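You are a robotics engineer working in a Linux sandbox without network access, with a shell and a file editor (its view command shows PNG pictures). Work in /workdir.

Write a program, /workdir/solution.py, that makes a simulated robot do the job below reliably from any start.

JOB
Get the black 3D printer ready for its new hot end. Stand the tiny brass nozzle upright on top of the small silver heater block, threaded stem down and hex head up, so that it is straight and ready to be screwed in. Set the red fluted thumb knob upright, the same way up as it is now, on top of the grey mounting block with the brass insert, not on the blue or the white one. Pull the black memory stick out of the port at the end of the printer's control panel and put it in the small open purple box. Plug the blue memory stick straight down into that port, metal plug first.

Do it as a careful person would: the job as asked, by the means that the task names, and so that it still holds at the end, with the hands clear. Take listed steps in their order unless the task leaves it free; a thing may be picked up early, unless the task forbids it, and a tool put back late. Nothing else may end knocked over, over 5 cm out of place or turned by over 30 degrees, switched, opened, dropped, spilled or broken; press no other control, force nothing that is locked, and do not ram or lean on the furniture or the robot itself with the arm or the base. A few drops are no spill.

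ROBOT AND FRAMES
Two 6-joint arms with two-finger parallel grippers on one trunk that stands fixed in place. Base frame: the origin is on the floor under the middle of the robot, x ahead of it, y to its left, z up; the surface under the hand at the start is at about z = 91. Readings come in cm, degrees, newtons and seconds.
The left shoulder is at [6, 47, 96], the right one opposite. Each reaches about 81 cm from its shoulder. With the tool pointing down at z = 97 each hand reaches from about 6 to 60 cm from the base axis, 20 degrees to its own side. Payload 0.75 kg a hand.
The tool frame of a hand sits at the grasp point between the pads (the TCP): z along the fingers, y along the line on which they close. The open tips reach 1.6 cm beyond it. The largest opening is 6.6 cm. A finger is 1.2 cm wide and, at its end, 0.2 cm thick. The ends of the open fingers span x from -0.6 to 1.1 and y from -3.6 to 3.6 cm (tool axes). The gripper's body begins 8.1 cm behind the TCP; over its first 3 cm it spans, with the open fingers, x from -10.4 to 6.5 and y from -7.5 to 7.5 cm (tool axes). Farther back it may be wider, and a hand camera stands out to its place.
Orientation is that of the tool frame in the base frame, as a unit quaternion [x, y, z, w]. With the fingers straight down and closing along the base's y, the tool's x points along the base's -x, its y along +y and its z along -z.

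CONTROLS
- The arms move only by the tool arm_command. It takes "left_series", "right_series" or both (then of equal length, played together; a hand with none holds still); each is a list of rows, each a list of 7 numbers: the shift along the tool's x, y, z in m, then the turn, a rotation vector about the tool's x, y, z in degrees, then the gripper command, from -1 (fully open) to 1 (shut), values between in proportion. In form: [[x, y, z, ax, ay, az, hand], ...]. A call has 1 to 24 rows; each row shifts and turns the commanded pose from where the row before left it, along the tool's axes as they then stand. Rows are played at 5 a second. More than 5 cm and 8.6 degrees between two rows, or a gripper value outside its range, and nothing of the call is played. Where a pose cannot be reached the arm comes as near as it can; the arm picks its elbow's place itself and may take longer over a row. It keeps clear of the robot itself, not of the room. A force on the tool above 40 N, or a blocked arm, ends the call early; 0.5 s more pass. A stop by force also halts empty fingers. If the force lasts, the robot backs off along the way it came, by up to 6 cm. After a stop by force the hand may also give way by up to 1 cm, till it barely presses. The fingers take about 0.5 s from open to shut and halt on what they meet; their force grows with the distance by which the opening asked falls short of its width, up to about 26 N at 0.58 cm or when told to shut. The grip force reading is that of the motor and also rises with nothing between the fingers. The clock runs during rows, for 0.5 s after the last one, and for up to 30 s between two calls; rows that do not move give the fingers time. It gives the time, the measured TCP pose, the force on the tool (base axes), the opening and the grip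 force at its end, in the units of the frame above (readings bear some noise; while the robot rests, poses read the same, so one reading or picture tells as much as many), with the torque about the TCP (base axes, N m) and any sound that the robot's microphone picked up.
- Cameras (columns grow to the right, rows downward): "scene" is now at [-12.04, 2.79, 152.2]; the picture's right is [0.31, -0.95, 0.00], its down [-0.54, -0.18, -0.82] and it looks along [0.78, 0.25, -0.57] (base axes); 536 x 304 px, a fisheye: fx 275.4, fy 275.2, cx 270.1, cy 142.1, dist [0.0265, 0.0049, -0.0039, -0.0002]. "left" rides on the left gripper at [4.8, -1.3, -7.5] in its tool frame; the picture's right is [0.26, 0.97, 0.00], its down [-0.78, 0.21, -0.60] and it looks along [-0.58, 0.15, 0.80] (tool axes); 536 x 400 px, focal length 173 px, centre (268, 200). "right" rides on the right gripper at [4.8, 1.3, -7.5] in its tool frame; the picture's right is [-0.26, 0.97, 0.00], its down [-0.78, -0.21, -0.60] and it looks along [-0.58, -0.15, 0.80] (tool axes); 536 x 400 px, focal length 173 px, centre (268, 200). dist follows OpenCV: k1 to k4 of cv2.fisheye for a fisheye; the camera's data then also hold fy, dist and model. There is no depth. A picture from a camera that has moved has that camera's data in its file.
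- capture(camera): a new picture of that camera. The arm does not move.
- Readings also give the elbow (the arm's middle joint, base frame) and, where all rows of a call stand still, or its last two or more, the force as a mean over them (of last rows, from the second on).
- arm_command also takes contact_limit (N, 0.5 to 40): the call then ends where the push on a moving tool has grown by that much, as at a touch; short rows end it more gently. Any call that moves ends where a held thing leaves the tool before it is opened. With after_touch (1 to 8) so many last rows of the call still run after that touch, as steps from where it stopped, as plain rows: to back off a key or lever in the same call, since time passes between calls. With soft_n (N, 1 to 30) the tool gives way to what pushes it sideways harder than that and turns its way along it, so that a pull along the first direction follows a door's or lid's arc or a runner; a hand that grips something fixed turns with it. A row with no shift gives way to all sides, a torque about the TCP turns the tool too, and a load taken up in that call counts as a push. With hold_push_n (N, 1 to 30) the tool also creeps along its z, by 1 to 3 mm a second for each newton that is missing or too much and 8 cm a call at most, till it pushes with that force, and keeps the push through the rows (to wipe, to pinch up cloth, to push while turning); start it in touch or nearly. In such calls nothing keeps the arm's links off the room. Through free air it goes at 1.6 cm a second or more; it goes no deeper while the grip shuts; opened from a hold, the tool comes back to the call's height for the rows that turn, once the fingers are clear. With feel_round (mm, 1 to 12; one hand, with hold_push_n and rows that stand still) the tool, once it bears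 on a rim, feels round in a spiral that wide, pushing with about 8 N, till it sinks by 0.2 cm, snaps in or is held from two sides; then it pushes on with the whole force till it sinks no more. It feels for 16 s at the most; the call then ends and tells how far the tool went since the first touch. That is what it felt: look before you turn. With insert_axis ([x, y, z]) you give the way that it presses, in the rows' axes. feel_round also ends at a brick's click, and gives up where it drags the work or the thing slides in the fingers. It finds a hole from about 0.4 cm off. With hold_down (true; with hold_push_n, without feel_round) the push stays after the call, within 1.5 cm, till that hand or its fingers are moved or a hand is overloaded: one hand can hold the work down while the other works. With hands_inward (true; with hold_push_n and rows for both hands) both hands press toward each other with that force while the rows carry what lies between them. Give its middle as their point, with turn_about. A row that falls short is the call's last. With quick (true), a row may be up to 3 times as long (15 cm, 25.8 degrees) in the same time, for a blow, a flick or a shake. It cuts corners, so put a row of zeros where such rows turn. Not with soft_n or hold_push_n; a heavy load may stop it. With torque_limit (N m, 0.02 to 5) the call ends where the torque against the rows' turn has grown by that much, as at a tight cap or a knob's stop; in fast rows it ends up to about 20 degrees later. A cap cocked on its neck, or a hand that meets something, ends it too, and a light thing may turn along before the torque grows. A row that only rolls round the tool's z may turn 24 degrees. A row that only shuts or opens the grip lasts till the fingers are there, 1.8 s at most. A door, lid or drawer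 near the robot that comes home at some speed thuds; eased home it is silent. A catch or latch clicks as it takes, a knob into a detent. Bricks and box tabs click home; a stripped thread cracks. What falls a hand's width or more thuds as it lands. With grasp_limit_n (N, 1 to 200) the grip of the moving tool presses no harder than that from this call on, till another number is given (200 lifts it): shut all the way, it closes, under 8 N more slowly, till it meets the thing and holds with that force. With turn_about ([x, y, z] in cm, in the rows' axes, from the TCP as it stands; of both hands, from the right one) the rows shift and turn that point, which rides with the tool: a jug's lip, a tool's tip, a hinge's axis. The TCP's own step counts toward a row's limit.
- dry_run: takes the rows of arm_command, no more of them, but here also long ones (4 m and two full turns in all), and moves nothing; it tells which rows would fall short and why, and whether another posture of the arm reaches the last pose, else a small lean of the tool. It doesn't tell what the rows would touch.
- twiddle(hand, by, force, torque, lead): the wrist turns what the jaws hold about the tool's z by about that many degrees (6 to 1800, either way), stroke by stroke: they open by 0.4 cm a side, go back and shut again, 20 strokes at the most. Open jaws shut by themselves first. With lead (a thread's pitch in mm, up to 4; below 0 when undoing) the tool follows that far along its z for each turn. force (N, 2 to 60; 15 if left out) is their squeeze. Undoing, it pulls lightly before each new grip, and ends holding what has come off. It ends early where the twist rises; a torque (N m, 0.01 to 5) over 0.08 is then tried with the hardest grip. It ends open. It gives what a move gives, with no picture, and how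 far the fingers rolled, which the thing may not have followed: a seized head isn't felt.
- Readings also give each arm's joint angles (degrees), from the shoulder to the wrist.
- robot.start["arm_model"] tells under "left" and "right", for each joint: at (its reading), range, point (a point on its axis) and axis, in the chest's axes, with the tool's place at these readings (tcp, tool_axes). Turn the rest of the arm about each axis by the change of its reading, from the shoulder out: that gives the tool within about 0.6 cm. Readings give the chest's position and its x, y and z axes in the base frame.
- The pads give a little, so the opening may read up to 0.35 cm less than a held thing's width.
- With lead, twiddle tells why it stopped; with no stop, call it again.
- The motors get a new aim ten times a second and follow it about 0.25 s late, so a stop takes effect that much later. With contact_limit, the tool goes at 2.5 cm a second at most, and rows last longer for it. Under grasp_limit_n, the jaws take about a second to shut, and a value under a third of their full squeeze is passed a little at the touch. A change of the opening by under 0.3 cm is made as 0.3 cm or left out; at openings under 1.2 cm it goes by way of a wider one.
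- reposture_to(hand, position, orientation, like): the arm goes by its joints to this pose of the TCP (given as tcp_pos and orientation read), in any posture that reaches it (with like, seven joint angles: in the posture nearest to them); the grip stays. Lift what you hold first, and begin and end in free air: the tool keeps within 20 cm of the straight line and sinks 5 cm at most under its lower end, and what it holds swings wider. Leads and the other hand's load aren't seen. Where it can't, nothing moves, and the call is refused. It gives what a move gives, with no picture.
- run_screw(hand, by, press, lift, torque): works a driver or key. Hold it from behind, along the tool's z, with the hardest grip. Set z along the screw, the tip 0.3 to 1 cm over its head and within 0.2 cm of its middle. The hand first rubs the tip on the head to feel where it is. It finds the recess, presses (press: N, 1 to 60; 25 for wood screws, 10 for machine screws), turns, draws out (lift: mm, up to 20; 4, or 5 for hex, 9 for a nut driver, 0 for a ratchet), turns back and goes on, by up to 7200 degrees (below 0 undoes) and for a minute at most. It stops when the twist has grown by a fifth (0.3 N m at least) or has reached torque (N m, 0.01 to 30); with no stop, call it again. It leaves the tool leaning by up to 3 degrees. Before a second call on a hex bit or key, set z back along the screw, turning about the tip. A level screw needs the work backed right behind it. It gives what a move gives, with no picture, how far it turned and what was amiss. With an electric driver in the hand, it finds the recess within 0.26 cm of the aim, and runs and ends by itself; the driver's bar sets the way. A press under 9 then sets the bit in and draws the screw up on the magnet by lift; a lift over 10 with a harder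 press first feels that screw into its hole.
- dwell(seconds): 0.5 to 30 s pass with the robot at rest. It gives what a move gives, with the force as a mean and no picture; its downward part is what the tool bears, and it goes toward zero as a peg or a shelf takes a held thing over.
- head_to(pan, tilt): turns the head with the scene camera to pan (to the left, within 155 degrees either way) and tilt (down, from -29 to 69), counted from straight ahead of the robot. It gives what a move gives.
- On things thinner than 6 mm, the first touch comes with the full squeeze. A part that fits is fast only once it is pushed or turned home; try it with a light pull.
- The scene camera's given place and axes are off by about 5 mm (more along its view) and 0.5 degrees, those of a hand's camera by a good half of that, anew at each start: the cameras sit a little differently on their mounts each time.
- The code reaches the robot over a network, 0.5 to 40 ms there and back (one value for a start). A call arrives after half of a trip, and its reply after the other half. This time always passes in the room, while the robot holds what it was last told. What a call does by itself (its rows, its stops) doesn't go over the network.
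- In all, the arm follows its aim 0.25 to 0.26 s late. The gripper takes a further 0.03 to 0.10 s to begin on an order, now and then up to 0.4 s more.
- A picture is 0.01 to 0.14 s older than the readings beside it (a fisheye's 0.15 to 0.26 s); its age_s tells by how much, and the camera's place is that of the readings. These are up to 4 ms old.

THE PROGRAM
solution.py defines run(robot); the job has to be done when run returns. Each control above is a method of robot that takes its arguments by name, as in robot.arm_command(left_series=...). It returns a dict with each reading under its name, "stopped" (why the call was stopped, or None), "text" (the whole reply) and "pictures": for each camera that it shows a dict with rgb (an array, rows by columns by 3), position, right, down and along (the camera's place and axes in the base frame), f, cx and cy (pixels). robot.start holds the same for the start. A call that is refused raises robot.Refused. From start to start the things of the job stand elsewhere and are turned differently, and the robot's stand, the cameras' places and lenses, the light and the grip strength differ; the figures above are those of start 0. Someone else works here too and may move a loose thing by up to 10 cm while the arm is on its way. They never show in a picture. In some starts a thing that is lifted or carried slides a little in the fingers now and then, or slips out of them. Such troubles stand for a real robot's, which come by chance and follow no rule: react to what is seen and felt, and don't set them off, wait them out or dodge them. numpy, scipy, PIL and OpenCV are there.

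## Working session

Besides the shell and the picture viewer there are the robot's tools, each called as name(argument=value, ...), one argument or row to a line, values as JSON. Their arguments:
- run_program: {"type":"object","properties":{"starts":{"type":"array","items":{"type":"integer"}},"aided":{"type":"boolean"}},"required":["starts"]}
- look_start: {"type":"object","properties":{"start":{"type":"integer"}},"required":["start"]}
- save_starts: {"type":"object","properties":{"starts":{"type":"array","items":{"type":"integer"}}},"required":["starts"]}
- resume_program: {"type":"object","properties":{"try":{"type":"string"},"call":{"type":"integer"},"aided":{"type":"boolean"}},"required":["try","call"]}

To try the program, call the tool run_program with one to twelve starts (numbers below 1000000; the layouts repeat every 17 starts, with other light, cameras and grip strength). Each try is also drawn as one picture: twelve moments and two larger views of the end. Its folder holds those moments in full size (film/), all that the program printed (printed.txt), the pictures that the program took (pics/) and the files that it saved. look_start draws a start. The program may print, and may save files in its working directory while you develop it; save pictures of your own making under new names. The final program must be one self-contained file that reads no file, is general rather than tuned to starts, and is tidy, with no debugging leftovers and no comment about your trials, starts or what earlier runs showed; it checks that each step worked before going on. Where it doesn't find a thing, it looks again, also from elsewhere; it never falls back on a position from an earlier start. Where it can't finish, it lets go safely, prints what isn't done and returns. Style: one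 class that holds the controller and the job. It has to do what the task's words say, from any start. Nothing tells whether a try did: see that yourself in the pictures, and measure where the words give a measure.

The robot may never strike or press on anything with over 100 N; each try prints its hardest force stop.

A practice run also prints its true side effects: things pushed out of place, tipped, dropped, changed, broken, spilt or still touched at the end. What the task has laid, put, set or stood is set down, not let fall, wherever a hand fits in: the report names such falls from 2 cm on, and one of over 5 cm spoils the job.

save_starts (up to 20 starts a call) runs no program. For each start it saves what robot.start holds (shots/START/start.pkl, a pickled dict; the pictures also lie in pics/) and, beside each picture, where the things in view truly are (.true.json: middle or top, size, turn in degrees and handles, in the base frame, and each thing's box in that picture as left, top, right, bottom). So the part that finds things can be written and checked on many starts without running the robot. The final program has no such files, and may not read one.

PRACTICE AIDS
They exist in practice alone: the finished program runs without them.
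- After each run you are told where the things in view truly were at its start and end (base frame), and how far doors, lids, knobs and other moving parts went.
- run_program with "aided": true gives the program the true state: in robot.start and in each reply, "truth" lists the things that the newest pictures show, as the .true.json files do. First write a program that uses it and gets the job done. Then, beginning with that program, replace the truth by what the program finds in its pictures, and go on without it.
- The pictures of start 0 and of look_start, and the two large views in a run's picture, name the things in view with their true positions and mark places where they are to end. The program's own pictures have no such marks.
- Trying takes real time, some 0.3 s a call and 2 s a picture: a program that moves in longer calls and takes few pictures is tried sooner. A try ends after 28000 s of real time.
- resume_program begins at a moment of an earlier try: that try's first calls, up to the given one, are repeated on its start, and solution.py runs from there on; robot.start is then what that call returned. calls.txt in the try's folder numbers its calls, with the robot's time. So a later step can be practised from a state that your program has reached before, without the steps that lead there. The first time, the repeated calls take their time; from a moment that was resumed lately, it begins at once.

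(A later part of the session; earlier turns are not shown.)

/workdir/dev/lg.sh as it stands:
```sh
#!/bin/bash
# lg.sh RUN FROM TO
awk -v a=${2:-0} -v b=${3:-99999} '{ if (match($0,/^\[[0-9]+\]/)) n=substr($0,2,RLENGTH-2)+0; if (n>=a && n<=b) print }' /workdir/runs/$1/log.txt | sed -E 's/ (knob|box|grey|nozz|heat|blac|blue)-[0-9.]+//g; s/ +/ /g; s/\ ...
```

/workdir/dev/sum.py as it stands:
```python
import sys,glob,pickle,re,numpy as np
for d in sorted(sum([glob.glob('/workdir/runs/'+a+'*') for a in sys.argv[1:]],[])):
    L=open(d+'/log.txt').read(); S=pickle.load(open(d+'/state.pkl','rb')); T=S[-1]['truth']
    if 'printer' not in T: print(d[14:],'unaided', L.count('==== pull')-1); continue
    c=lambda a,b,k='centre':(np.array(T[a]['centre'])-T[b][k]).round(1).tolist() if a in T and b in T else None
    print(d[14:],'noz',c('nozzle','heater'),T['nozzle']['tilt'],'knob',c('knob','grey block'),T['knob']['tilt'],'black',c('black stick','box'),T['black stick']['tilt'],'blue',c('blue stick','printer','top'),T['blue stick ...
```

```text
truly, parts that move: printer one back right levelling wheel turns from -180 (shut) to 180 (open) degrees: 0 at the start, 0 to 0 on the way, 0 at the end; printer two power button slides from 0 (shut) to 2 (open) mm: -0 at the start, -0 to -0 on the way, -0 at the end; printer one front right levelling wheel turns from -180 (shut) to 180 (open) degrees: 0 at the start, 0 to 0 on the way, 0 at the end; printer one print head slides from -130 (shut) to 140 (open) mm: 0 at the start, 0 to 0 on the way, 0 at the end; printer one bed slides from -90 (shut) to 70 (open) mm: 0 at the start, 0 to 0 on the way, 0 at the end; printer one gantry slides from 0 (shut) to 360 (open) mm: 160 at the start, 160 to 160 on the way, 160 at the end; printer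 two start button slides from 0 (shut) to 2 (open) mm: -0 at the start, -0 to -0 on the way, -0 at the end; printer two stop button slides from 0 (shut) to 2 (open) mm: -0 at the start, -0 to -0 on the way, -0 at the end
Trouble: the nozzle cannot be reached.
Trouble: the nozzle cannot be reached.
Not done: stand the nozzle on the heater block.
calls 186 pics 49 clock 385 real 640 cpu 75

start 30: the program ran to its end; ended at 289 s after 161 calls; force stops 0; side effects: none; picture: runs/019_start30/film.png
truly, at the start (base frame, cm): brass nozzle middle [34.3, 7.3, 92.0], turned -30.0 degrees; heater block middle [42.1, 12.7, 91.5], turned -132.0 degrees; red fluted knob middle [52.7, 15.8, 92.0], turned 8.0 degrees; grey mounting block middle [59.9, 4.2, 92.0], turned 49.0 degrees; black memory stick middle [46.0, -9.6, 99.1], turned -180.0 degrees; purple project box middle [33.4, -10.1, 92.3], turned 65.0 degrees; blue memory stick middle [45.4, 22.1, 91.4], turned 70.0 degrees; printer one stick port top [46.0, -9.6, 96.5], turned 180.0 degrees; printer one back right levelling wheel middle [48.2, -50.7, 98.0], turned to 0.0 degrees (shut -180.0, open 180.0); printer two power button middle [18.3, -72.1, 102.8], slid to -0.0 (shut 0.0, open 0.2); printer one print head middle [61.1, -36.9, 122.7], slid to 0.0 (shut -13.0, open 14.0); printer one front right levelling wheel middle [48.2, -25.3, 98.0], turned to 0.0 degrees (shut -180.0, open 180.0); printer one bed middle [61.0, -38.0, 100.1], slid to 0.0 (shut -9.0, open 7.0); printer one gantry middle [67.9, -39.0, 123.1], slid to 16.0 (shut 0.0, open 36.0); printer two start button middle [-2.0, -72.6, 103.2], slid to -0.0 (shut 0.0, open 0.2)
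truly, at the end (base frame, cm): heater block middle [42.1, 12.7, 91.5], turned -132.0 degrees; red fluted knob middle [60.2, 4.2, 94.0], turned -26.0 degrees; grey mounting block middle [59.9, 4.2, 92.0], turned 49.0 degrees; black memory stick middle [33.2, -10.1, 92.3], turned 70.0 degrees; purple project box middle [33.4, -10.1, 92.3], turned 65.0 degrees; blue memory stick middle [46.0, -9.6, 99.1], turned -179.0 degrees; printer one stick port top [46.0, -9.6, 96.5], turned 180.0 degrees; printer two power button middle [18.3, -72.1, 102.8], slid to -0.0 (shut 0.0, open 0.2); printer one back right levelling wheel middle [48.2, -50.7, 98.0], turned to 0.0 degrees (shut -180.0, open 180.0); printer one front right levelling wheel middle [48.2, -25.3, 98.0], turned to 0.0 degrees (shut -180.0, open 180.0); printer two mode dial middle [3.5, -72.7, 104.0], turned to -0.0 degrees (shut 0.0, open 240.0); printer two start button middle [-2.0, -72.6, 103.2], slid to -0.0 (shut 0.0, open 0.2); blank memory stick middle [58.0, 42.0, 93.6], turned 90.0 degrees; printer two stop button middle [-6.0, -71.8, 102.6], slid to -0.0 (shut 0.0, open 0.2); printer one bed middle [61.0, -38.0, 100.1], slid to 0.0 (shut -9.0, open 7.0); printer one print head middle [61.1, -36.9, 122.7], slid to 0.0 (shut -13.0, open 14.0)
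truly, parts that move: printer one back right levelling wheel turns from -180 (shut) to 180 (open) degrees: 0 at the start, 0 to 0 on the way, 0 at the end; printer two power button slides from 0 (shut) to 2 (open) mm: -0 at the start, -0 to -0 on the way, -0 at the end; printer one print head slides from -130 (shut) to 140 (open) mm: 0 at the start, 0 to 0 on the way, 0 at the end; printer one front right levelling wheel turns from -180 (shut) to 180 (open) degrees: 0 at the start, 0 to 0 on the way, 0 at the end; printer one bed slides from -90 (shut) to 70 (open) mm: 0 at the start, 0 to 0 on the way, 0 at the end; printer one gantry slides from 0 (shut) to 360 (open) mm: 160 at the start, 160 to 160 on the way, 160 at the end; printer two start button slides from 0 (shut) to 2 (open) mm: -0 at the start, -0 to -0 on the way, -0 at the end; printer two stop button slides from 0 (shut) to 2 (open) mm: -0 at the start, -0 to -0 on the way, -0 at the end
The printer is ready.
calls 161 pics 39 clock 289 real 473 cpu 34

start 26: the program ran to its end; ended at 328 s after 190 calls; force stops 0; side effects: none; picture: runs/019_start26/film.png
truly, at the start (base frame, cm): heater block middle [52.9, 7.7, 91.5], turned -17.0 degrees; red fluted knob middle [38.2, 11.8, 92.0], turned 120.0 degrees; grey mounting block middle [59.6, -0.5, 92.0], turned -6.0 degrees; black memory stick middle [51.0, -14.6, 99.1], turned -180.0 degrees; purple project box middle [38.9, -18.7, 92.3], turned -26.0 degrees; blue memory stick middle [50.4, 17.1, 91.4], turned 70.0 degrees; printer one stick port top [51.0, -14.6, 96.5], turned 180.0 degrees; printer one front right levelling wheel middle [53.2, -30.3, 98.0], turned to 0.0 degrees (shut -180.0, open 180.0);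 blank memory stick middle [63.0, 37.0, 93.6], turned 90.0 degrees; ball bearing middle [63.0, 45.0, 91.3], turned 90.0 degrees
truly, at the end (base frame, cm): red fluted knob middle [59.6, -0.8, 94.0], turned 45.0 degrees; grey mounting block middle [59.6, -0.5, 92.0], turned -6.0 degrees; black memory stick middle [38.9, -18.7, 92.3], turned -26.0 degrees; purple project box middle [38.9, -18.7, 92.3], turned -26.0 degrees; blue memory stick middle [51.1, -14.6, 99.1], turned -180.0 degrees; printer one stick port top [51.0, -14.6, 96.5], turned 180.0 degrees; printer two power button middle [23.3, -77.1, 102.8], slid to -0.0 (shut 0.0, open 0.2); printer one back right levelling wheel middle [53.2, -55.7, 98.0], turned to 0.0 degrees (shut -180.0, open 180.0); printer one front right levelling wheel middle [53.2, -30.3, 98.0], turned to 0.0 degrees (shut -180.0, open 180.0); printer two mode dial middle [8.5, -77.7, 104.0], turned to -0.0 degrees (shut 0.0, open 240.0); printer two start button middle [3.0, -77.6, 103.2], slid to -0.0 (shut 0.0, open 0.2); blank memory stick middle [63.0, 37.0, 93.6], turned 90.0 degrees
truly, parts that move: printer one front right levelling wheel turns from -180 (shut) to 180 (open) degrees: 0 at the start, 0 to 0 on the way, 0 at the end; printer two mode dial turns from 0 (shut) to 240 (open) degrees: -0 at the start, -0 to -0 on the way, -0 at the end; printer two start button slides from 0 (shut) to 2 (open) mm: -0 at the start, -0 to -0 on the way, -0 at the end; printer two stop button slides from 0 (shut) to 2 (open) mm: -0 at the start, -0 to -0 on the way, -0 at the end; printer two power button slides from 0 (shut) to 2 (open) mm: -0 at the start, -0 to -0 on the way, -0 at the end; printer one back right levelling wheel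 turns from -180 (shut) to 180 (open) degrees: 0 at the start, 0 to 0 on the way, 0 at the end; printer one mode dial turns from 0 (shut) to 240 (open) degrees: -0 at the start, -0 to -0 on the way, -0 at the end; printer one bed slides from -90 (shut) to 70 (open) mm: 0 at the start, 0 to 0 on the way, 0 at the end
The printer is ready.
calls 190 pics 46 clock 328 real 533 cpu 36

start 46: the program ran to its end; ended at 387 s after 229 calls; force stops 1, the hardest at 40 N; side effects: none; picture: runs/019_start46/film.png
truly, at the start (base frame, cm): heater block middle [59.6, 16.7, 91.5], turned 87.0 degrees; red fluted knob middle [32.5, 21.4, 92.0], turned -15.0 degrees; grey mounting block middle [53.4, 21.7, 92.0], turned -143.0 degrees; black memory stick middle [46.0, -9.6, 99.1], turned -180.0 degrees; purple project box middle [32.9, -10.2, 92.3], turned -106.0 degrees; blue memory stick middle [45.4, 22.1, 91.4], turned 70.0 degrees; printer one stick port top [46.0, -9.6, 96.5], turned 180.0 degrees; printer one back right levelling wheel middle [48.2, -50.7, 98.0], turned to 0.0 degrees (shut -180.0, open 180.0); printer one front right levelling wheel middle [48.2, -25.3, 98.0], turned to 0.0 degrees (shut -180.0, open 180.0); printer one print head middle [61.1, -36.9, 122.7], slid to 0.0 (shut -13.0, open 14.0); printer one bed middle [61.0, -38.0, 100.1], slid to 0.0 (shut -9.0, open 7.0); printer one gantry middle [67.9, -39.0, 123.1], slid to 16.0 (shut 0.0, open 36.0); blank memory stick middle [58.0, 42.0, 93.6], turned 90.0 degrees; printer two start button middle [-2.0, -72.6, 103.2], slid to -0.0 (shut 0.0, open 0.2)
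truly, at the end (base frame, cm): red fluted knob middle [53.6, 21.8, 94.0], turned 46.0 degrees; grey mounting block middle [53.4, 21.7, 92.0], turned -143.0 degrees; black memory stick middle [33.5, -10.0, 91.8], turned -13.0 degrees; purple project box middle [32.9, -10.3, 92.3], turned -106.0 degrees; blue memory stick middle [46.1, -9.6, 99.1], turned 180.0 degrees; printer one stick port top [46.0, -9.6, 96.5], turned 180.0 degrees; printer two power button middle [18.3, -72.1, 102.8], slid to -0.0 (shut 0.0, open 0.2); printer one back right levelling wheel middle [48.2, -50.7, 98.0], turned to 0.0 degrees (shut -180.0, open 180.0); printer one front right levelling wheel middle [48.2, -25.3, 98.0], turned to 0.0 degrees (shut -180.0, open 180.0); printer two mode dial middle [3.5, -72.7, 104.0], turned to -0.0 degrees (shut 0.0, open 240.0); printer two start button middle [-2.0, -72.6, 103.2], slid to -0.0 (shut 0.0, open 0.2); blank memory stick middle [58.0, 42.0, 93.6], turned 90.0 degrees; printer two stop button middle [-6.0, -71.8, 102.6], slid to -0.0 (shut 0.0, open 0.2); printer one bed middle [61.0, -38.0, 100.1], slid to 0.0 (shut -9.0, open 7.0); printer one print head middle [61.1, -36.9, 122.7], slid to 0.0 (shut -13.0, open 14.0)
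truly, parts that move: printer one back right levelling wheel turns from -180 (shut) to 180 (open) degrees: 0 at the start, 0 to 0 on the way, 0 at the end; printer one front right levelling wheel turns from -180 (shut) to 180 (open) degrees: 0 at the start, 0 to 0 on the way, 0 at the end; printer one print head slides from -130 (shut) to 140 (open) mm: 0 at the start, 0 to 0 on the way, 0 at the end; printer one bed slides from -90 (shut) to 70 (open) mm: 0 at the start, 0 to 0 on the way, 0 at the end; printer one gantry slides from 0 (shut) to 360 (open) mm: 160 at the start, 160 to 160 on the way, 160 at the end; printer two start button slides from 0 (shut) to 2 (open) mm: -0 at the start, -0 to -0 on the way, -0 at the end; printer two stop button slides from 0 (shut) to 2 (open) mm: -0 at the start, -0 to -0 on the way, -0 at the end; printer two power button slides from 0 (shut) to 2 (open) mm: -0 at the start, -0 to -0 on the way, -0 at the end
The printer is ready.
calls 229 pics 50 clock 387 real 623 cpu 46

start 52: the program ran to its end; ended at 302 s after 180 calls; force stops 0; side effects: none; picture: runs/019_start52/film.png
truly, at the start (base frame, cm): heater block middle [59.7, 16.2, 91.5], turned -158.0 degrees; red fluted knob middle [33.7, 6.0, 92.0], turned -127.0 degrees; grey mounting block middle [56.8, 25.9, 92.0], turned 41.0 degrees; black memory stick middle [46.0, -9.6, 99.1], turned -180.0 degrees; purple project box middle [34.4, -3.8, 92.3], turned 136.0 degrees; blue memory stick middle [45.4, 22.1, 91.4], turned 70.0 degrees; printer one stick port top [46.0, -9.6, 96.5], turned 180.0 degrees; printer one front right levelling wheel middle [48.2, -25.3, 98.0], turned to 0.0 degrees (shut -180.0, open 180.0); printer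 one stop button middle [53.5, -6.3, 94.1], slid to -0.0 (shut 0.0, open 0.2); printer one mode dial middle [63.0, -7.2, 95.5], turned to -0.0 degrees (shut 0.0, open 240.0); blank memory stick middle [58.0, 42.0, 93.6], turned 90.0 degrees; printer one print head middle [61.1, -36.9, 122.7], slid to 0.0 (shut -13.0, open 14.0)
truly, at the end (base frame, cm): red fluted knob middle [56.9, 25.9, 94.0], turned -29.0 degrees; grey mounting block middle [56.8, 25.9, 92.0], turned 41.0 degrees; black memory stick middle [34.8, -3.9, 92.3], turned -29.0 degrees; purple project box middle [34.4, -3.8, 92.3], turned 136.0 degrees; blue memory stick middle [46.0, -9.6, 99.1], turned 178.0 degrees; printer one stick port top [46.0, -9.6, 96.5], turned 180.0 degrees; printer two power button middle [18.3, -72.1, 102.8], slid to -0.0 (shut 0.0, open 0.2); printer one back right levelling wheel middle [48.2, -50.7, 98.0], turned to 0.0 degrees (shut -180.0, open 180.0); printer one front right levelling wheel middle [48.2, -25.3, 98.0], turned to 0.0 degrees (shut -180.0, open 180.0); printer two mode dial middle [3.5, -72.7, 104.0], turned to -0.0 degrees (shut 0.0, open 240.0); printer two start button middle [-2.0, -72.6, 103.2], slid to -0.0 (shut 0.0, open 0.2); blank memory stick middle [58.0, 42.0, 93.6], turned 90.0 degrees; printer one bed middle [61.0, -38.0, 100.1], slid to 0.0 (shut -9.0, open 7.0); printer one print head middle [61.1, -36.9, 122.7], slid to 0.0 (shut -13.0, open 14.0)
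truly, parts that move: printer one front right levelling wheel turns from -180 (shut) to 180 (open) degrees: 0 at the start, 0 to 0 on the way, 0 at the end; printer one stop button slides from 0 (shut) to 2 (open) mm: -0 at the start, -0 to -0 on the way, -0 at the end; printer one mode dial turns from 0 (shut) to 240 (open) degrees: -0 at the start, -0 to -0 on the way, -0 at the end; printer one print head slides from -130 (shut) to 140 (open) mm: 0 at the start, 0 to 0 on the way, 0 at the end; printer one bed slides from -90 (shut) to 70 (open) mm: 0 at the start, 0 to 0 on the way, 0 at the end; printer two power button slides from 0 (shut) to 2 (open) mm: -0 at the start, -0 to -0 on the way, -0 at the end; printer one back right levelling wheel turns from -180 (shut) to 180 (open) degrees: 0 at the start, 0 to 0 on the way, 0 at the end; printer two mode dial turns from 0 (shut) to 240 (open) degrees: -0 at the start, -0 to -0 on the way, -0 at the end
The printer is ready.
calls 180 pics 46 clock 302 real 498 cpu 37

start 53: the program ran to its end; ended at 332 s after 208 calls; force stops 0; side effects: none; picture: runs/019_start53/film.png
truly, at the start (base frame, cm): red fluted knob middle [39.7, 14.6, 92.0], turned -83.0 degrees; grey mounting block middle [56.9, 15.6, 92.0], turned -151.0 degrees; black memory stick middle [46.0, -9.6, 99.1], turned -180.0 degrees; purple project box middle [33.8, 0.6, 92.3], turned -158.0 degrees; blue memory stick middle [45.4, 22.1, 91.4], turned 70.0 degrees; printer one stick port top [46.0, -9.6, 96.5], turned 180.0 degrees; printer one back right levelling wheel middle [48.2, -50.7, 98.0], turned to 0.0 degrees (shut -180.0, open 180.0); printer two power button middle [18.3, -72.1, 102.8], slid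 to -0.0 (shut 0.0, open 0.2); printer one print head middle [61.1, -36.9, 122.7], slid to 0.0 (shut -13.0, open 14.0); printer one front right levelling wheel middle [48.2, -25.3, 98.0], turned to 0.0 degrees (shut -180.0, open 180.0); printer one bed middle [61.0, -38.0, 100.1], slid to 0.0 (shut -9.0, open 7.0); printer one gantry middle [67.9, -39.0, 123.1], slid to 16.0 (shut 0.0, open 36.0); printer two start button middle [-2.0, -72.6, 103.2], slid to -0.0 (shut 0.0, open 0.2)
truly, at the end (base frame, cm): brass nozzle middle [45.1, -2.4, 93.1], turned -113.0 degrees; heater block middle [45.1, -2.3, 91.5], turned 63.0 degrees; red fluted knob middle [57.1, 15.7, 94.0], turned -16.0 degrees; grey mounting block middle [56.9, 15.6, 92.0], turned -151.0 degrees; black memory stick middle [34.3, 0.8, 92.3], turned 26.0 degrees; purple project box middle [33.8, 0.6, 92.3], turned -158.0 degrees; blue memory stick middle [46.1, -9.5, 99.1], turned -180.0 degrees; printer one stick port top [46.0, -9.6, 96.5], turned 180.0 degrees; printer two power button middle [18.3, -72.1, 102.8], slid to -0.0 (shut 0.0, open 0.2); printer one back right levelling wheel middle [48.2, -50.7, 98.0], turned to 0.0 degrees (shut -180.0, open 180.0); printer one front right levelling wheel middle [48.2, -25.3, 98.0], turned to 0.0 degrees (shut -180.0, open 180.0); printer two mode dial middle [3.5, -72.7, 104.0], turned to -0.0 degrees (shut 0.0, open 240.0); printer two start button middle [-2.0, -72.6, 103.2], slid to -0.0 (shut 0.0, open 0.2); blank memory stick middle [58.0, 42.0, 93.6], turned 90.0 degrees; printer two stop button middle [-6.0, -71.8, 102.6], slid to -0.0 (shut 0.0, open 0.2); printer one bed middle [61.0, -38.0, 100.1], slid to 0.0 (shut -9.0, open 7.0)
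truly, parts that move: printer one back right levelling wheel turns from -180 (shut) to 180 (open) degrees: 0 at the start, 0 to 0 on the way, 0 at the end; printer two power button slides from 0 (shut) to 2 (open) mm: -0 at the start, -0 to -0 on the way, -0 at the end; printer one print head slides from -130 (shut) to 140 (open) mm: 0 at the start, 0 to 0 on the way, 0 at the end; printer one front right levelling wheel turns from -180 (shut) to 180 (open) degrees: 0 at the start, 0 to 0 on the way, 0 at the end; printer one bed slides from -90 (shut) to 70 (open) mm: 0 at the start, 0 to 0 on the way, 0 at the end; printer one gantry slides from 0 (shut) to 360 (open) mm: 160 at the start, 160 to 160 on the way, 160 at the end; printer two start button slides from 0 (shut) to 2 (open) mm: -0 at the start, -0 to -0 on the way, -0 at the end; printer two stop button slides from 0 (shut) to 2 (open) mm: -0 at the start, -0 to -0 on the way, -0 at the end
The printer is ready.
calls 208 pics 46 clock 332 real 556 cpu 37

start 54: the program ran to its end; ended at 329 s after 189 calls; force stops 0; side effects: none; picture: runs/019_start54/film.png
truly, at the start (base frame, cm): brass nozzle middle [35.6, 5.9, 92.0], turned 160.0 degrees; heater block middle [43.9, -0.3, 91.5], turned -98.0 degrees; red fluted knob middle [45.6, 6.7, 92.0], turned -146.0 degrees; grey mounting block middle [58.8, 3.3, 92.0], turned -104.0 degrees; black memory stick middle [46.0, -9.6, 99.1], turned -180.0 degrees; purple project box middle [37.5, -8.0, 92.3], turned -163.0 degrees; blue memory stick middle [45.4, 22.1, 91.4], turned 70.0 degrees; printer one stick port top [46.0, -9.6, 96.5], turned -180.0 degrees; printer one front right levelling wheel middle [48.2, -25.3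, 98.0], turned to 0.0 degrees (shut -180.0, open 180.0); printer one mode dial middle [63.0, -7.1, 95.5], turned to -0.0 degrees (shut 0.0, open 240.0); printer one print head middle [61.1, -36.8, 122.7], slid to 0.0 (shut -13.0, open 14.0)
truly, at the end (base frame, cm): brass nozzle middle [44.0, -0.4, 93.1], turned -163.0 degrees; heater block middle [43.9, -0.3, 91.5], turned -98.0 degrees; red fluted knob middle [59.0, 3.3, 94.0], turned -144.0 degrees; grey mounting block middle [58.8, 3.3, 92.0], turned -104.0 degrees; black memory stick middle [37.6, -8.1, 92.3], turned 45.0 degrees; purple project box middle [37.5, -8.0, 92.3], turned -163.0 degrees; blue memory stick middle [46.1, -9.5, 99.1], turned -180.0 degrees; printer one stick port top [46.0, -9.6, 96.5], turned -180.0 degrees; printer two power button middle [18.3, -72.1, 102.8], slid to -0.0 (shut 0.0, open 0.2); printer one back right levelling wheel middle [48.2, -50.7, 98.0], turned to 0.0 degrees (shut -180.0, open 180.0); printer two mode dial middle [3.5, -72.7, 104.0], turned to -0.0 degrees (shut 0.0, open 240.0); printer one front right levelling wheel middle [48.2, -25.3, 98.0], turned to 0.0 degrees (shut -180.0, open 180.0); printer two start button middle [-2.0, -72.6, 103.2], slid to -0.0 (shut 0.0, open 0.2); blank memory stick middle [58.0, 42.0, 93.6], turned 90.0 degrees; printer one bed middle [61.0, -38.0, 100.1], slid to 0.0 (shut -9.0, open 7.0); printer one print head middle [61.1, -36.8, 122.7], slid to 0.0 (shut -13.0, open 14.0)
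truly, parts that move: printer one front right levelling wheel turns from -180 (shut) to 180 (open) degrees: 0 at the start, 0 to 0 on the way, 0 at the end; printer one mode dial turns from 0 (shut) to 240 (open) degrees: -0 at the start, -0 to -0 on the way, -0 at the end; printer one print head slides from -130 (shut) to 140 (open) mm: 0 at the start, 0 to 0 on the way, 0 at the end; printer two power button slides from 0 (shut) to 2 (open) mm: -0 at the start, -0 to -0 on the way, -0 at the end; printer one back right levelling wheel turns from -180 (shut) to 180 (open) degrees: 0 at the start, 0 to 0 on the way, 0 at the end; printer two mode dial turns from 0 (shut) to 240 (open) degrees: -0 at the start, -0 to -0 on the way, -0 at the end; printer two stop button slides from 0 (shut) to 2 (open) mm: -0 at the start, -0 to -0 on the way, -0 at the end; printer one bed slides from -90 (shut) to 70 (open) mm: 0 at the start, 0 to 0 on the way, 0 at the end
The printer is ready.
calls 189 pics 41 clock 329 real 555 cpu 38

start 55: the program ran to its end; ended at 509 s after 336 calls; force stops 0; side effects: none; picture: runs/019_start55/film.png
truly, at the start (base frame, cm): heater block middle [41.8, 9.5, 91.5], turned 21.0 degrees; red fluted knob middle [38.3, 25.0, 92.0], turned 64.0 degrees; grey mounting block middle [56.8, 18.3, 92.0], turned 166.0 degrees; black memory stick middle [46.0, -9.6, 99.1], turned -180.0 degrees; purple project box middle [34.5, 3.3, 92.3], turned 118.0 degrees; blue memory stick middle [45.4, 22.1, 91.4], turned 70.0 degrees; printer one stick port top [46.0, -9.6, 96.5], turned 180.0 degrees; printer one back right levelling wheel middle [48.2, -50.7, 98.0], turned to 0.0 degrees (shut -180.0, open 180.0);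 printer one print head middle [61.1, -36.9, 122.7], slid to 0.0 (shut -13.0, open 14.0); printer one front right levelling wheel middle [48.2, -25.3, 98.0], turned to 0.0 degrees (shut -180.0, open 180.0); printer one bed middle [61.0, -38.0, 100.1], slid to 0.0 (shut -9.0, open 7.0); printer one gantry middle [67.9, -39.0, 123.1], slid to 16.0 (shut 0.0, open 36.0); blank memory stick middle [58.0, 42.0, 93.6], turned 90.0 degrees
truly, at the end (base frame, cm): red fluted knob middle [57.1, 18.3, 94.0], turned 77.0 degrees; grey mounting block middle [56.8, 18.3, 92.0], turned 166.0 degrees; black memory stick middle [34.5, 3.4, 92.3], turned 116.0 degrees; purple project box middle [34.5, 3.3, 92.3], turned 118.0 degrees; blue memory stick middle [46.0, -9.6, 99.1], turned 179.0 degrees; printer one stick port top [46.0, -9.6, 96.5], turned 180.0 degrees; printer two power button middle [18.3, -72.1, 102.8], slid to -0.0 (shut 0.0, open 0.2); printer one back right levelling wheel middle [48.2, -50.7, 98.0], turned to 0.0 degrees (shut -180.0, open 180.0); printer one front right levelling wheel middle [48.2, -25.3, 98.0], turned to 0.0 degrees (shut -180.0, open 180.0); printer two mode dial middle [3.5, -72.7, 104.0], turned to -0.0 degrees (shut 0.0, open 240.0); printer two start button middle [-2.0, -72.6, 103.2], slid to -0.0 (shut 0.0, open 0.2); blank memory stick middle [58.0, 42.0, 93.6], turned 90.0 degrees; printer two stop button middle [-6.0, -71.8, 102.6], slid to -0.0 (shut 0.0, open 0.2); printer one bed middle [61.0, -38.0, 100.1], slid to 0.0 (shut -9.0, open 7.0); printer one print head middle [61.1, -36.9, 122.7], slid to 0.0 (shut -13.0, open 14.0)
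truly, parts that move: printer one back right levelling wheel turns from -180 (shut) to 180 (open) degrees: 0 at the start, 0 to 0 on the way, 0 at the end; printer one print head slides from -130 (shut) to 140 (open) mm: 0 at the start, 0 to 0 on the way, 0 at the end; printer one front right levelling wheel turns from -180 (shut) to 180 (open) degrees: 0 at the start, 0 to 0 on the way, 0 at the end; printer one bed slides from -90 (shut) to 70 (open) mm: 0 at the start, 0 to 0 on the way, 0 at the end; printer one gantry slides from 0 (shut) to 360 (open) mm: 160 at the start, 160 to 160 on the way, 160 at the end; printer two power button slides from 0 (shut) to 2 (open) mm: -0 at the start, -0 to -0 on the way, -0 at the end; printer two mode dial turns from 0 (shut) to 240 (open) degrees: -0 at the start, -0 to -0 on the way, -0 at the end; printer two start button slides from 0 (shut) to 2 (open) mm: -0 at the start, -0 to -0 on the way, -0 at the end
The printer is ready.
calls 336 pics 62 clock 509 real 801 cpu 47

start 56: the program ran to its end; ended at 281 s after 164 calls; force stops 0; side effects: none; picture: runs/019_start56/film.png
truly, at the start (base frame, cm): brass nozzle middle [36.0, -14.8, 92.0], turned -170.0 degrees; heater block middle [65.9, -27.0, 91.5], turned -36.0 degrees; red fluted knob middle [40.5, -5.3, 92.0], turned 122.0 degrees; grey mounting block middle [64.0, -11.1, 92.0], turned -99.0 degrees; black memory stick middle [51.0, -34.6, 99.1], turned -180.0 degrees; purple project box middle [39.4, -34.7, 92.3], turned 54.0 degrees; blue memory stick middle [50.4, -2.9, 91.4], turned 70.0 degrees; printer one stick port top [51.0, -34.6, 96.5], turned 180.0 degrees; printer one front right levelling wheel middle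 [53.2, -50.3, 98.0], turned to 0.0 degrees (shut -180.0, open 180.0); orange gearbox gear middle [63.0, 50.0, 91.6], turned 90.0 degrees; printer one mode dial middle [68.0, -32.2, 95.5], turned to -0.0 degrees (shut 0.0, open 240.0); blue gearbox gear middle [63.0, 58.0, 91.6], turned 90.0 degrees
truly, at the end (base frame, cm): heater block middle [65.9, -27.0, 91.5], turned -36.0 degrees; red fluted knob middle [64.3, -11.3, 94.0], turned 101.0 degrees; grey mounting block middle [64.0, -11.1, 92.0], turned -99.0 degrees; black memory stick middle [39.0, -35.0, 92.3], turned -130.0 degrees; purple project box middle [39.4, -34.7, 92.3], turned 54.0 degrees; blue memory stick middle [51.0, -34.6, 99.1], turned -180.0 degrees; printer one stick port top [51.0, -34.6, 96.5], turned 180.0 degrees; printer one front right levelling wheel middle [53.2, -50.3, 98.0], turned to 0.0 degrees (shut -180.0, open 180.0); printer one stop button middle [58.5, -31.3, 94.1], slid to -0.0 (shut 0.0, open 0.2)
truly, parts that move: printer one front right levelling wheel turns from -180 (shut) to 180 (open) degrees: 0 at the start, 0 to 0 on the way, 0 at the end; printer one mode dial turns from 0 (shut) to 240 (open) degrees: -0 at the start, -0 to -0 on the way, -0 at the end; printer one bed slides from -90 (shut) to 70 (open) mm: 0 at the start, 0 to 0 on the way, 0 at the end; printer one front left levelling wheel turns from -180 (shut) to 180 (open) degrees: 0 at the start, 0 to 0 on the way, 0 at the end; printer one print head slides from -130 (shut) to 140 (open) mm: 0 at the start, 0 to 0 on the way, 0 at the end; printer one stop button slides from 0 (shut) to 2 (open) mm: -0 at the start, -0 to -0 on the way, -0 at the end; printer one start button slides from 0 (shut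) to 2 (open) mm: -0 at the start, -0 to -0 on the way, -0 at the end; printer one power button slides from 0 (shut) to 2 (open) mm: -0 at the start, -0 to -0 on the way, -0 at the end
The printer is ready.
calls 164 pics 42 clock 280 real 466 cpu 31
```

```bash
cd /workdir; python3 dev/sum.py 019; for r in runs/019_*; do echo $r; grep -h "straighten\|plugged at" $r/log.txt | sed -E 's/ +/ /g; s/z\[.*//' | cut -c1-170; done
```

```text
019_start26 noz [-0.2, -0.1, 1.6] 0 knob [0.0, -0.3, 2.0] 0 black [0.0, 0.0, 0.0] 90 blue [0.1, 0.0, 2.6] 3 -180.0 rim 1 trouble 0
019_start30 noz [0.1, 0.0, 1.6] 0 knob [0.3, 0.0, 2.0] 0 black [-0.2, 0.0, 0.0] 90 blue [0.0, 0.0, 2.6] 0 -179.0 rim 0 trouble 0
019_start43 noz [0.1, 0.0, 1.6] 0 knob [0.0, 0.1, 2.0] 0 black [0.3, 0.0, 0.0] 90 blue [0.2, 0.0, 2.6] 5 -180.0 rim 2 trouble 0
019_start45 noz [0.0, 0.1, 1.6] 0 knob [0.2, -0.1, 2.0] 0 black [-1.3, 0.0, -0.5] 90 blue [0.0, 0.0, 2.6] 1 180.0 rim 0 trouble 0
019_start46 noz [0.0, 0.1, 1.6] 0 knob [0.2, 0.1, 2.0] 0 black [0.6, 0.3, -0.5] 90 blue [0.1, 0.0, 2.6] 2 180.0 rim 1 trouble 0
019_start47 noz [-0.1, 0.1, 1.6] 0 knob [0.2, -0.1, 2.0] 0 black [-0.2, -0.3, 0.0] 90 blue [0.1, 0.0, 2.6] 1 -179.0 rim 4 trouble 0
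019_start50 noz [-0.6, 1.3, -0.1] 84 knob [0.1, 0.1, 2.0] 0 black [0.3, 0.3, 0.0] 90 blue [0.1, 0.0, 2.6] 2 180.0 rim 0 trouble 2
019_start52 noz [0.1, -0.1, 1.6] 0 knob [0.1, 0.0, 2.0] 0 black [0.4, -0.1, 0.0] 90 blue [0.0, 0.0, 2.6] 1 178.0 rim 1 trouble 0
019_start53 noz [0.0, -0.1, 1.6] 0 knob [0.2, 0.1, 2.0] 0 black [0.5, 0.2, 0.0] 90 blue [0.1, 0.1, 2.6] 1 -180.0 rim 3 trouble 0
019_start54 noz [0.1, -0.1, 1.6] 0 knob [0.2, 0.0, 2.0] 0 black [0.1, -0.1, 0.0] 90 blue [0.1, 0.1, 2.6] 1 -180.0 rim 1 trouble 0
019_start55 noz [-0.1, -0.1, 1.6] 0 knob [0.3, 0.0, 2.0] 0 black [0.0, 0.1, 0.0] 90 blue [0.0, 0.0, 2.6] 1 179.0 rim 7 trouble 0
019_start56 noz [0.1, 0.1, 1.6] 0 knob [0.3, -0.2, 2.0] 0 black [-0.4, -0.3, 0.0] 90 blue [0.0, 0.0, 2.6] 1 -180.0 rim 0 trouble 0
runs/019_start26
[165] straighten tail [ 0.17 0.13 -0. ] blue stick c[51.2, -14.5, 99.1] tilt 3 yaw -180.0 
[171] straightened tail [0.07 0.02 0.03] tip [ 51.71 -14.87 100.08] F [13.8, 11.9, 7.2] w 0.81 blue stick c[51.1, -14.6, 99.1] tilt 3 yaw -180.0 
[177] plugged at [ 0.06 0.03 -0.03 -0.72 2.75 1.92] blue stick c[51.1, -14.6, 99.1] tilt 3 yaw -180.0 
[188] plugged at [ 0.07 0.03 -0.03 -1.11 2.51 1.88] blue stick c[51.1, -14.6, 99.1] tilt 3 yaw -180.0 
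runs/019_start30
[138] straighten tail [ 0.15 0.24 -0.06] blue stick c[46.1, -9.5, 99.1] tilt 3 yaw -178.0 
[143] straightened tail [ 0.06 0.05 -0.06] tip [46.29 -9.58 99.62] F [7.7, 7.0, 6.3] w 0.80 blue stick c[46.0, -9.6, 99.1] tilt 0 yaw -179.0 
[149] plugged at [ 0.02 0.05 -0.02 0.25 1.15 0.26] blue stick c[46.0, -9.6, 99.1] tilt 0 yaw -179.0 
[160] plugged at [ 0.07 0.07 -0.01 0.04 0.54 0.15] blue stick c[46.0, -9.6, 99.1] tilt 0 yaw -179.0 
runs/019_start43
[216] straighten tail [0.22 0.16 0.06] blue stick c[51.2, -14.5, 99.1] tilt 5 yaw -179.0 
[222] straightened tail [0.12 0.01 0.11] tip [ 51.05 -14.98 99.65] F [0.4, -0.7, 4.3] w 0.78 blue stick c[51.2, -14.6, 99.1] tilt 5 yaw -180.0 
[228] plugged at [ 0.03 0.03 0.01 -0.83 4.33 2.24] blue stick c[51.2, -14.6, 99.1] tilt 5 yaw -180.0 
[239] plugged at [ 0.07 0.04 -0. 0.23 4.43 1.29] blue stick c[51.2, -14.6, 99.1] tilt 5 yaw -180.0 
runs/019_start45
[147] straighten tail [ 0.22 0.18 -0.06] blue stick c[51.1, -24.5, 99.1] tilt 2 yaw -180.0 
[153] straightened tail [ 0.06 0.11 -0.05] tip [ 51.24 -24.55 99.67] F [13.1, 9.0, 10.9] w 0.80 blue stick c[51.0, -24.6, 99.1] tilt 1 yaw 180.0 
[157] plugged at [ 0.08 0.07 -0.04 0.23 1.16 0.14] blue stick c[51.0, -24.6, 99.1] tilt 1 yaw 180.0 
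[170] plugged at [ 0.01 -0.06 -0.03 -0.93 0.99 0.72] blue stick c[51.0, -24.6, 99.1] tilt 1 yaw 180.0 
runs/019_start46
[153] straighten tail [ 0.25 0.15 -0.33] blue stick c[46.1, -9.5, 99.1] tilt 2 yaw -180.0 
[159] straightened tail [ 0.15 0.08 -0.31] tip [46.14 -9.68 99.53] F [5.5, 5.5, 8.0] w 0.78 blue stick c[46.1, -9.6, 99.1] tilt 2 yaw -180.0 
[165] plugged at [ 0.09 0.05 0.05 -0.25 1.37 -0.06] blue stick c[46.1, -9.6, 99.1] tilt 2 yaw -180.0 
[179] plugged at [-0.11 -0.04 0.54 0.71 0.32 0.48] blue stick c[46.1, -9.6, 99.1] tilt 2 yaw -180.0 
[218] straighten tail [ 0.19 0.15 -0.39] blue stick c[46.1, -9.6, 99.1] tilt 3 yaw -180.0 
[222] straightened tail [ 0.07 0.05 -0.39] tip [ 46.04 -9.7 100.21] F [6.2, 3.8, 6.8] w 0.78 blue stick c[46.1, -9.6, 99.1] tilt 2 yaw 180.0 
[228] plugged at [0.01 0.04 0.01 0.44 2.86 0.39] blue stick c[46.1, -9.6, 99.1] tilt 2 yaw 180.0 
runs/019_start47
[184] straighten tail [0.07 0.12 0.01] blue stick c[46.1, -9.5, 99.1] tilt 2 yaw -179.0 
[190] straightened tail [ 0.05 0.05 -0. ] tip [46.38 -9.47 99.51] F [-4.8, -6.2, 1.2] w 0.80 blue stick c[46.1, -9.6, 99.1] tilt 1 yaw -179.0 
[195] plugged at [ 0.04 0.05 -0.04 -0.2 1.78 0.65] blue stick c[46.1, -9.6, 99.1] tilt 1 yaw -179.0 
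[205] plugged at [ 0.08 0.06 -0.02 -0.54 1.05 0.24] blue stick c[46.1, -9.6, 99.1] tilt 1 yaw -179.0 
runs/019_start50
[163] straighten tail [ 0.17 0.1 -0.27] blue stick c[46.1, -9.6, 99.1] tilt 2 yaw 180.0 
[169] straightened tail [ 0.09 0.01 -0.26] tip [45.93 -9.62 99.78] F [4.4, 3.2, 2.1] w 0.78 blue stick c[46.1, -9.6, 99.1] tilt 2 yaw 180.0 
[175] plugged at [0.07 0.06 0.01 0.03 1.86 0.47] blue stick c[46.1, -9.6, 99.1] tilt 2 yaw 180.0 
[184] plugged at [0.1 0.06 0.02 0.5 1.7 0.32] blue stick c[46.1, -9.6, 99.1] tilt 2 yaw 180.0 
runs/019_start52
[161] straighten tail [ 0.11 0.18 -0.01] blue stick c[46.1, -9.5, 99.1] tilt 1 yaw -180.0 
[166] straightened tail [0.01 0.08 0.04] tip [45.93 -9.98 99.61] F [-1.7, -0.3, 0.9] w 0.78 blue stick c[46.1, -9.6, 99.1] tilt 1 yaw -180.0 
[171] plugged at [ 0.07 0.07 -0.02 0.22 1.32 0.05] blue stick c[46.0, -9.6, 99.1] tilt 1 yaw 178.0 
[179] plugged at [ 0.07 0.07 -0.03 0.39 1.4 0.2 ] blue stick c[46.0, -9.6, 99.1] tilt 1 yaw 178.0 
runs/019_start53
[188] straighten tail [0.05 0.16 0.02] blue stick c[46.1, -9.5, 99.1] tilt 2 yaw -179.0 
[194] straightened tail [0.03 0.05 0.01] tip [47.03 -9.46 99.75] F [-3.0, -1.8, 6.3] w 0.79 blue stick c[46.1, -9.5, 99.1] tilt 1 yaw -180.0 
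[199] plugged at [ 0.09 0.07 -0.02 0.78 2.1 -0.35] blue stick c[46.1, -9.5, 99.1] tilt 1 yaw -180.0 
[207] plugged at [ 0.08 0.06 -0.01 -0.02 1.74 0.03] blue stick c[46.1, -9.5, 99.1] tilt 1 yaw -180.0 
runs/019_start54
[167] straighten tail [ 0.18 0.15 -0.01] blue stick c[46.1, -9.5, 99.1] tilt 2 yaw -180.0 
[173] straightened tail [ 0.09 0.06 -0.01] tip [45.95 -9.92 99.59] F [7.7, 8.4, 9.9] w 0.78 blue stick c[46.1, -9.5, 99.1] tilt 1 yaw -180.0 
[178] plugged at [ 0.11 0.05 -0. -1.59 0.82 1.12] blue stick c[46.1, -9.5, 99.1] tilt 1 yaw -180.0 
[188] plugged at [ 0.1 0.07 -0.02 -0.22 1.71 0.46] blue stick c[46.1, -9.5, 99.1] tilt 1 yaw -180.0 
runs/019_start55
[162] straighten tail [0.14 0.09 0.04] blue stick c[46.2, -9.5, 99.1] tilt 3 yaw 180.0 
[168] straightened tail [0.12 0.04 0.03] tip [46.91 -9.46 99.91] F [10.8, 12.8, 7.7] w 0.77 blue stick c[46.1, -9.6, 99.1] tilt 3 yaw 180.0 
[179] plugged at [-0.03 0.01 -0.01 -1.28 7.48 0.25] blue stick c[46.1, -9.6, 99.1] tilt 3 yaw 180.0 
[216] straighten tail [ 0.24 0.18 -0.17] blue stick c[46.0, -9.4, 99.1] tilt 3 yaw -180.0 
[221] straightened tail [ 0.04 -0.01 -0.18] tip [46.71 -9.47 99.79] F [-5.1, -8.0, -1.6] w 0.77 blue stick c[45.9, -9.6, 99.1] tilt 1 yaw 179.0 
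[231] plugged at [-0.02 -0.02 -0.05 -1.06 1.63 2.57] blue stick c[45.9, -9.6, 99.1] tilt 1 yaw -178.0 
[246] plugged at [-0.07 -0.02 -0.24 -3.16 7.54 1.7 ] blue stick c[45.9, -9.6, 99.1] tilt 1 yaw -178.0 
[319] straighten tail [ 0.1 0.09 -0.07] blue stick c[46.0, -9.5, 99.1] tilt 2 yaw 180.0 
[324] straightened tail [ 0.02 -0.02 -0.07] tip [47.13 -9.47 99.66] F [-8.5, -12.0, -5.0] w 0.77 blue stick c[46.0, -9.6, 99.1] tilt 1 yaw 179.0 
[335] plugged at [-0. -0.06 -0.13 -1.76 4.21 1.91] blue stick c[46.0, -9.6, 99.1] tilt 1 yaw 179.0 
runs/019_start56
[143] straighten tail [0.13 0.09 0.1 ] blue stick c[51.1, -34.6, 99.1] tilt 1 yaw -180.0 
[149] straightened tail [0.06 0.06 0.12] tip [ 51.55 -34.68 99.59] F [2.0, 1.0, 8.2] w 0.78 blue stick c[51.0, -34.6, 99.1] tilt 1 yaw -180.0 
[153] plugged at [ 0.1 0.07 -0.03 0.62 0.77 0.27] blue stick c[51.0, -34.6, 99.1] tilt 1 yaw -180.0 
[162] plugged at [ 0.11 0.07 -0.03 0.61 0.68 0.52] blue stick c[51.0, -34.6, 99.1] tilt 1 yaw -180.0 
```

```bash
cd /workdir; W=200 dev/lg.sh 019_start50 0 60
```

```text
[0] view scene prin*0.58[-0.29 1.] knob*0.69[-0.71 1.41 -0.] box*0.69[-0.59 0.9 0.] blue*0.60[-0.7 1.55 0.05] nozz*0.62 heat*0.59[-0.51 1.25 0.05]
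[0] view left F prin-0.58 knob*0.77[-0.59 0.31 -0.] box*0.70[-0.55 -0.11 -0.] blue*0.60[-0.61 0.4 0.05] grey*0.40[-0.12 0.45 -0.] heat*0.59[-0.48 0.14 0.05]
[0] view right prin-0.58 box*0.70[-0.24 0.17 -0.]
[4] view scene prin*0.63[0.13 0.29] knob*0.77[-0.23 0.64 0.] box*0.70[-0.1 0.24 -0.] blue*0.60[-0.28 0.75 0.05] grey*0.40[0.2 0.86 -0.] heat*0.60[-0.08 0.52 0.05]
[6] view right prin*0.78[-0.35 0.3] knob*0.77[-0.4 0.57 0.01] blue*0.64[-0.38 0.6 0.04] grey*0.52[-0.17 0.64 0.] nozz*0.89[-0.36 0.42 -0.] heat*0.74[-0.36 0.43 0.05]
[8] view right prin*0.81[-0.44 0.06] blue*0.68[-0.43 0.34 0.04] grey*0.52[-0.24 0.35 0.] nozz*0.89[-0.45 0.19 -0.] heat*0.74[-0.43 0.18 0.05]
[11] view left prin*0.81[-0.37 0.04] box*0.77[-0.44 0.03 0.01] grey*0.64[-0.14 0.28 0.01] heat*0.74[-0.34 0.15 0.04]
[13] view left prin-0.81 knob*0.92[-0.41 0.15 0.02] blue*0.71[-0.38 0.16 0.04] grey*0.64[-0.25 0.15 0.] nozz*0.89[-0.42 0.08 -0.] heat*0.74[-0.39 0.06 0.04]
[15] view left prin*0.81[-0.54 -0.11] box*0.77[-0.56 -0.11 0.01] grey*0.82[-0.52 0.03 0.01] nozz*0.89[-0.56 -0.01 -0.01]
[15] find heater 0.74
[17] view left prin*0.85[-0.53 -0.13] box*0.77[-0.56 -0.14 0.02] grey*0.82[-0.51 0.01 0.01] heat*0.74[-0.53 -0.04 0.04]
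[19] view left prin-0.85 blue*0.71[-0.54 0.01 0.05] heat*0.74[-0.53 -0.04 0.04]
[21] view left prin*0.85[-0.55 -0.11] nozz*0.90[-0.55 -0.02 -0.01] heat*0.75[-0.53 -0.02 0.04]
[21] == stands nozzle False nozzle c[37.7, 3.6, 92.0] tilt 0 yaw -6.0 z[91.0, 93.0]
[21] ==== stand
[21] plan nozzle left 1.3 z [0.1 -0.35 -0.93] xz -0.4 -> [0.27 -0.23 -0.93]
[24] view left prin-0.85 nozz*0.95[-0.55 -0.02 -0.01] heat*0.75[-0.53 -0.02 0.04]
[26] view left F prin-0.85 nozz*0.95[-0.55 -0.02 -0.01] heat*0.75[-0.53 -0.03 0.04]
[27] settled [-0.04 0.03 -1.08 0.93 0.95 0.26] tip [37.25 3.37 92.9] F [1.6, -1.7, 6.2] w 1.95
[28] sank 1.05 of 0.83 tip [37.23 3.39 91.85] F [-1.6, 3.3, 3.4] w 1.95 None
[32] load True slid [-0. 0.01 -0. -0.12 -0.04 0.05] err [-0.49 -0.01 0.] tilt 0.6 1
[32] view left prin-0.85 grey*0.82[-0.53 0.04 0.01] heat*0.75[-0.54 -0.02 0.04]
[34] load True slid [-0.01 -0.04 0. 0.04 0.04 -0.03] err [-0.5 0.01 -0.02] tilt 2.5 3
[34] view left prin-0.85 grey*0.82[-0.54 0.03 0.01] heat*0.75[-0.57 -0.02 0.04]
[37] load True slid [0. -0. -0.01 -0.01 0.23 -0.] err [-0.47 -0.08 0.] tilt 0.5 1
[37] view left prin-0.85 grey*0.82[-0.54 0.03 0.01] heat*0.75[-0.58 -0.02 0.04]
[39] load True slid [-0. 0.04 -0.01 -0.15 0.14 0.05] err [-0.47 0.05 -0.08] tilt 2.7 3
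[39] view left prin-0.85 grey*0.82[-0.54 0.04 0.01] heat*0.75[-0.58 -0.02 0.03]
[44] settled [-0.04 -0.08 -0.62 -0.47 0.18 0.07] tip [47.2 2.02 93.48] F [-12.0, 16.4, -2.9] w 0.67
[45] sank 0.26 of 0.52 tip [47.28 1.94 93.23] F [-12.5, 16.4, -3.2] w 0.67 None
[46] sank 0.06 of 0.20 tip [47.3 1.94 93.17] F [-5.9, 5.3, 1.3] w 0.67 None
[46] lowered nozzle c[47.7, 2.1, 93.4] tilt 1 yaw 17.0 z[92.3, 94.4]
[49] view left prin-0.85 grey*0.82[-0.54 0.04 0.01] heat*0.75[-0.58 -0.01 0.03]
[49] find nozzle 0.00
[51] view left prin*0.85[-0.56 -0.09] box*0.77[-0.59 -0.13 0.02] grey*0.82[-0.53 0.05 0.01] heat*0.75[-0.56 0. 0.03]
[53] view left prin*0.85[-0.56 -0.09] blue*0.78[-0.55 0.04 0.04] grey*0.82[-0.53 0.05 0.01] heat*0.75[-0.55 0.01 0.03]
[55] view scene prin*0.85[-0.52 -0.07] knob*0.92[-0.53 0.05 0.01] box*0.77[-0.53 -0.11 0.02] blue*0.78[-0.51 0.06 0.04] grey*0.82[-0.49 0.08 0.01] heat*0.75[-0.51 0.02 0.03]
[57] view left prin*0.88[-0.51 -0.06] box*0.83[-0.52 -0.1 0.02] heat*0.75[-0.49 0.02 0.03]
[60] view right prin*0.88[-0.51 -0.05] knob*0.92[-0.51 0.04 0.01] grey*0.82[-0.48 0.08 0.01] nozz*0.77[-0.7 0.02 -0.01] heat*0.75[-0.48 0.02 0.02]
[60] == stands nozzle False nozzle c[47.0, 3.4, 91.4] tilt 84 yaw -63.0 z[90.6, 92.1]
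[60] ==== stand
[60] PRINT Trouble: the nozzle cannot be reached.
[60] ing)
 ~~~~~~~~~~~~^^^^^^^^^^^^^
 File "solution.py", line 1831, in attempt
 return action(*things)
 File "solution.py", line 1902, in g
 r = f(self, *a, **k)
 File "solution.py", line 1638, in stand
 arm = self.holder(thing) or self.fetch(thing, grips_of(thing.name), lambda: self.goals_on(stand, goals),
 ~~~~~~~~~~^^^^^^^^^^^^^^^^^^^^^^^^^^^^^^^^^^^^^^^^^^^^^^^^^^^^^^^^^^^^^^^^^^
 self.arms.values())
 ^^^^^^^^^^^^^^^^^^^
 File "solution.py", line 1460, in fetch
 raise LookupError(f"the {thing.name} cannot be reached")
LookupError: the nozzle cannot be reached

[60] ==== unload
[60] == stands knob False knob c[36.6, 20.5, 92.0] tilt 0 yaw -38.0 z[91.0, 93.0]
[60] ==== stand
[60] plan knob left 2.0 z [0.21 -0.53 -0.82] xz -0.6 -> [0.57 -0.07 -0.82]
```

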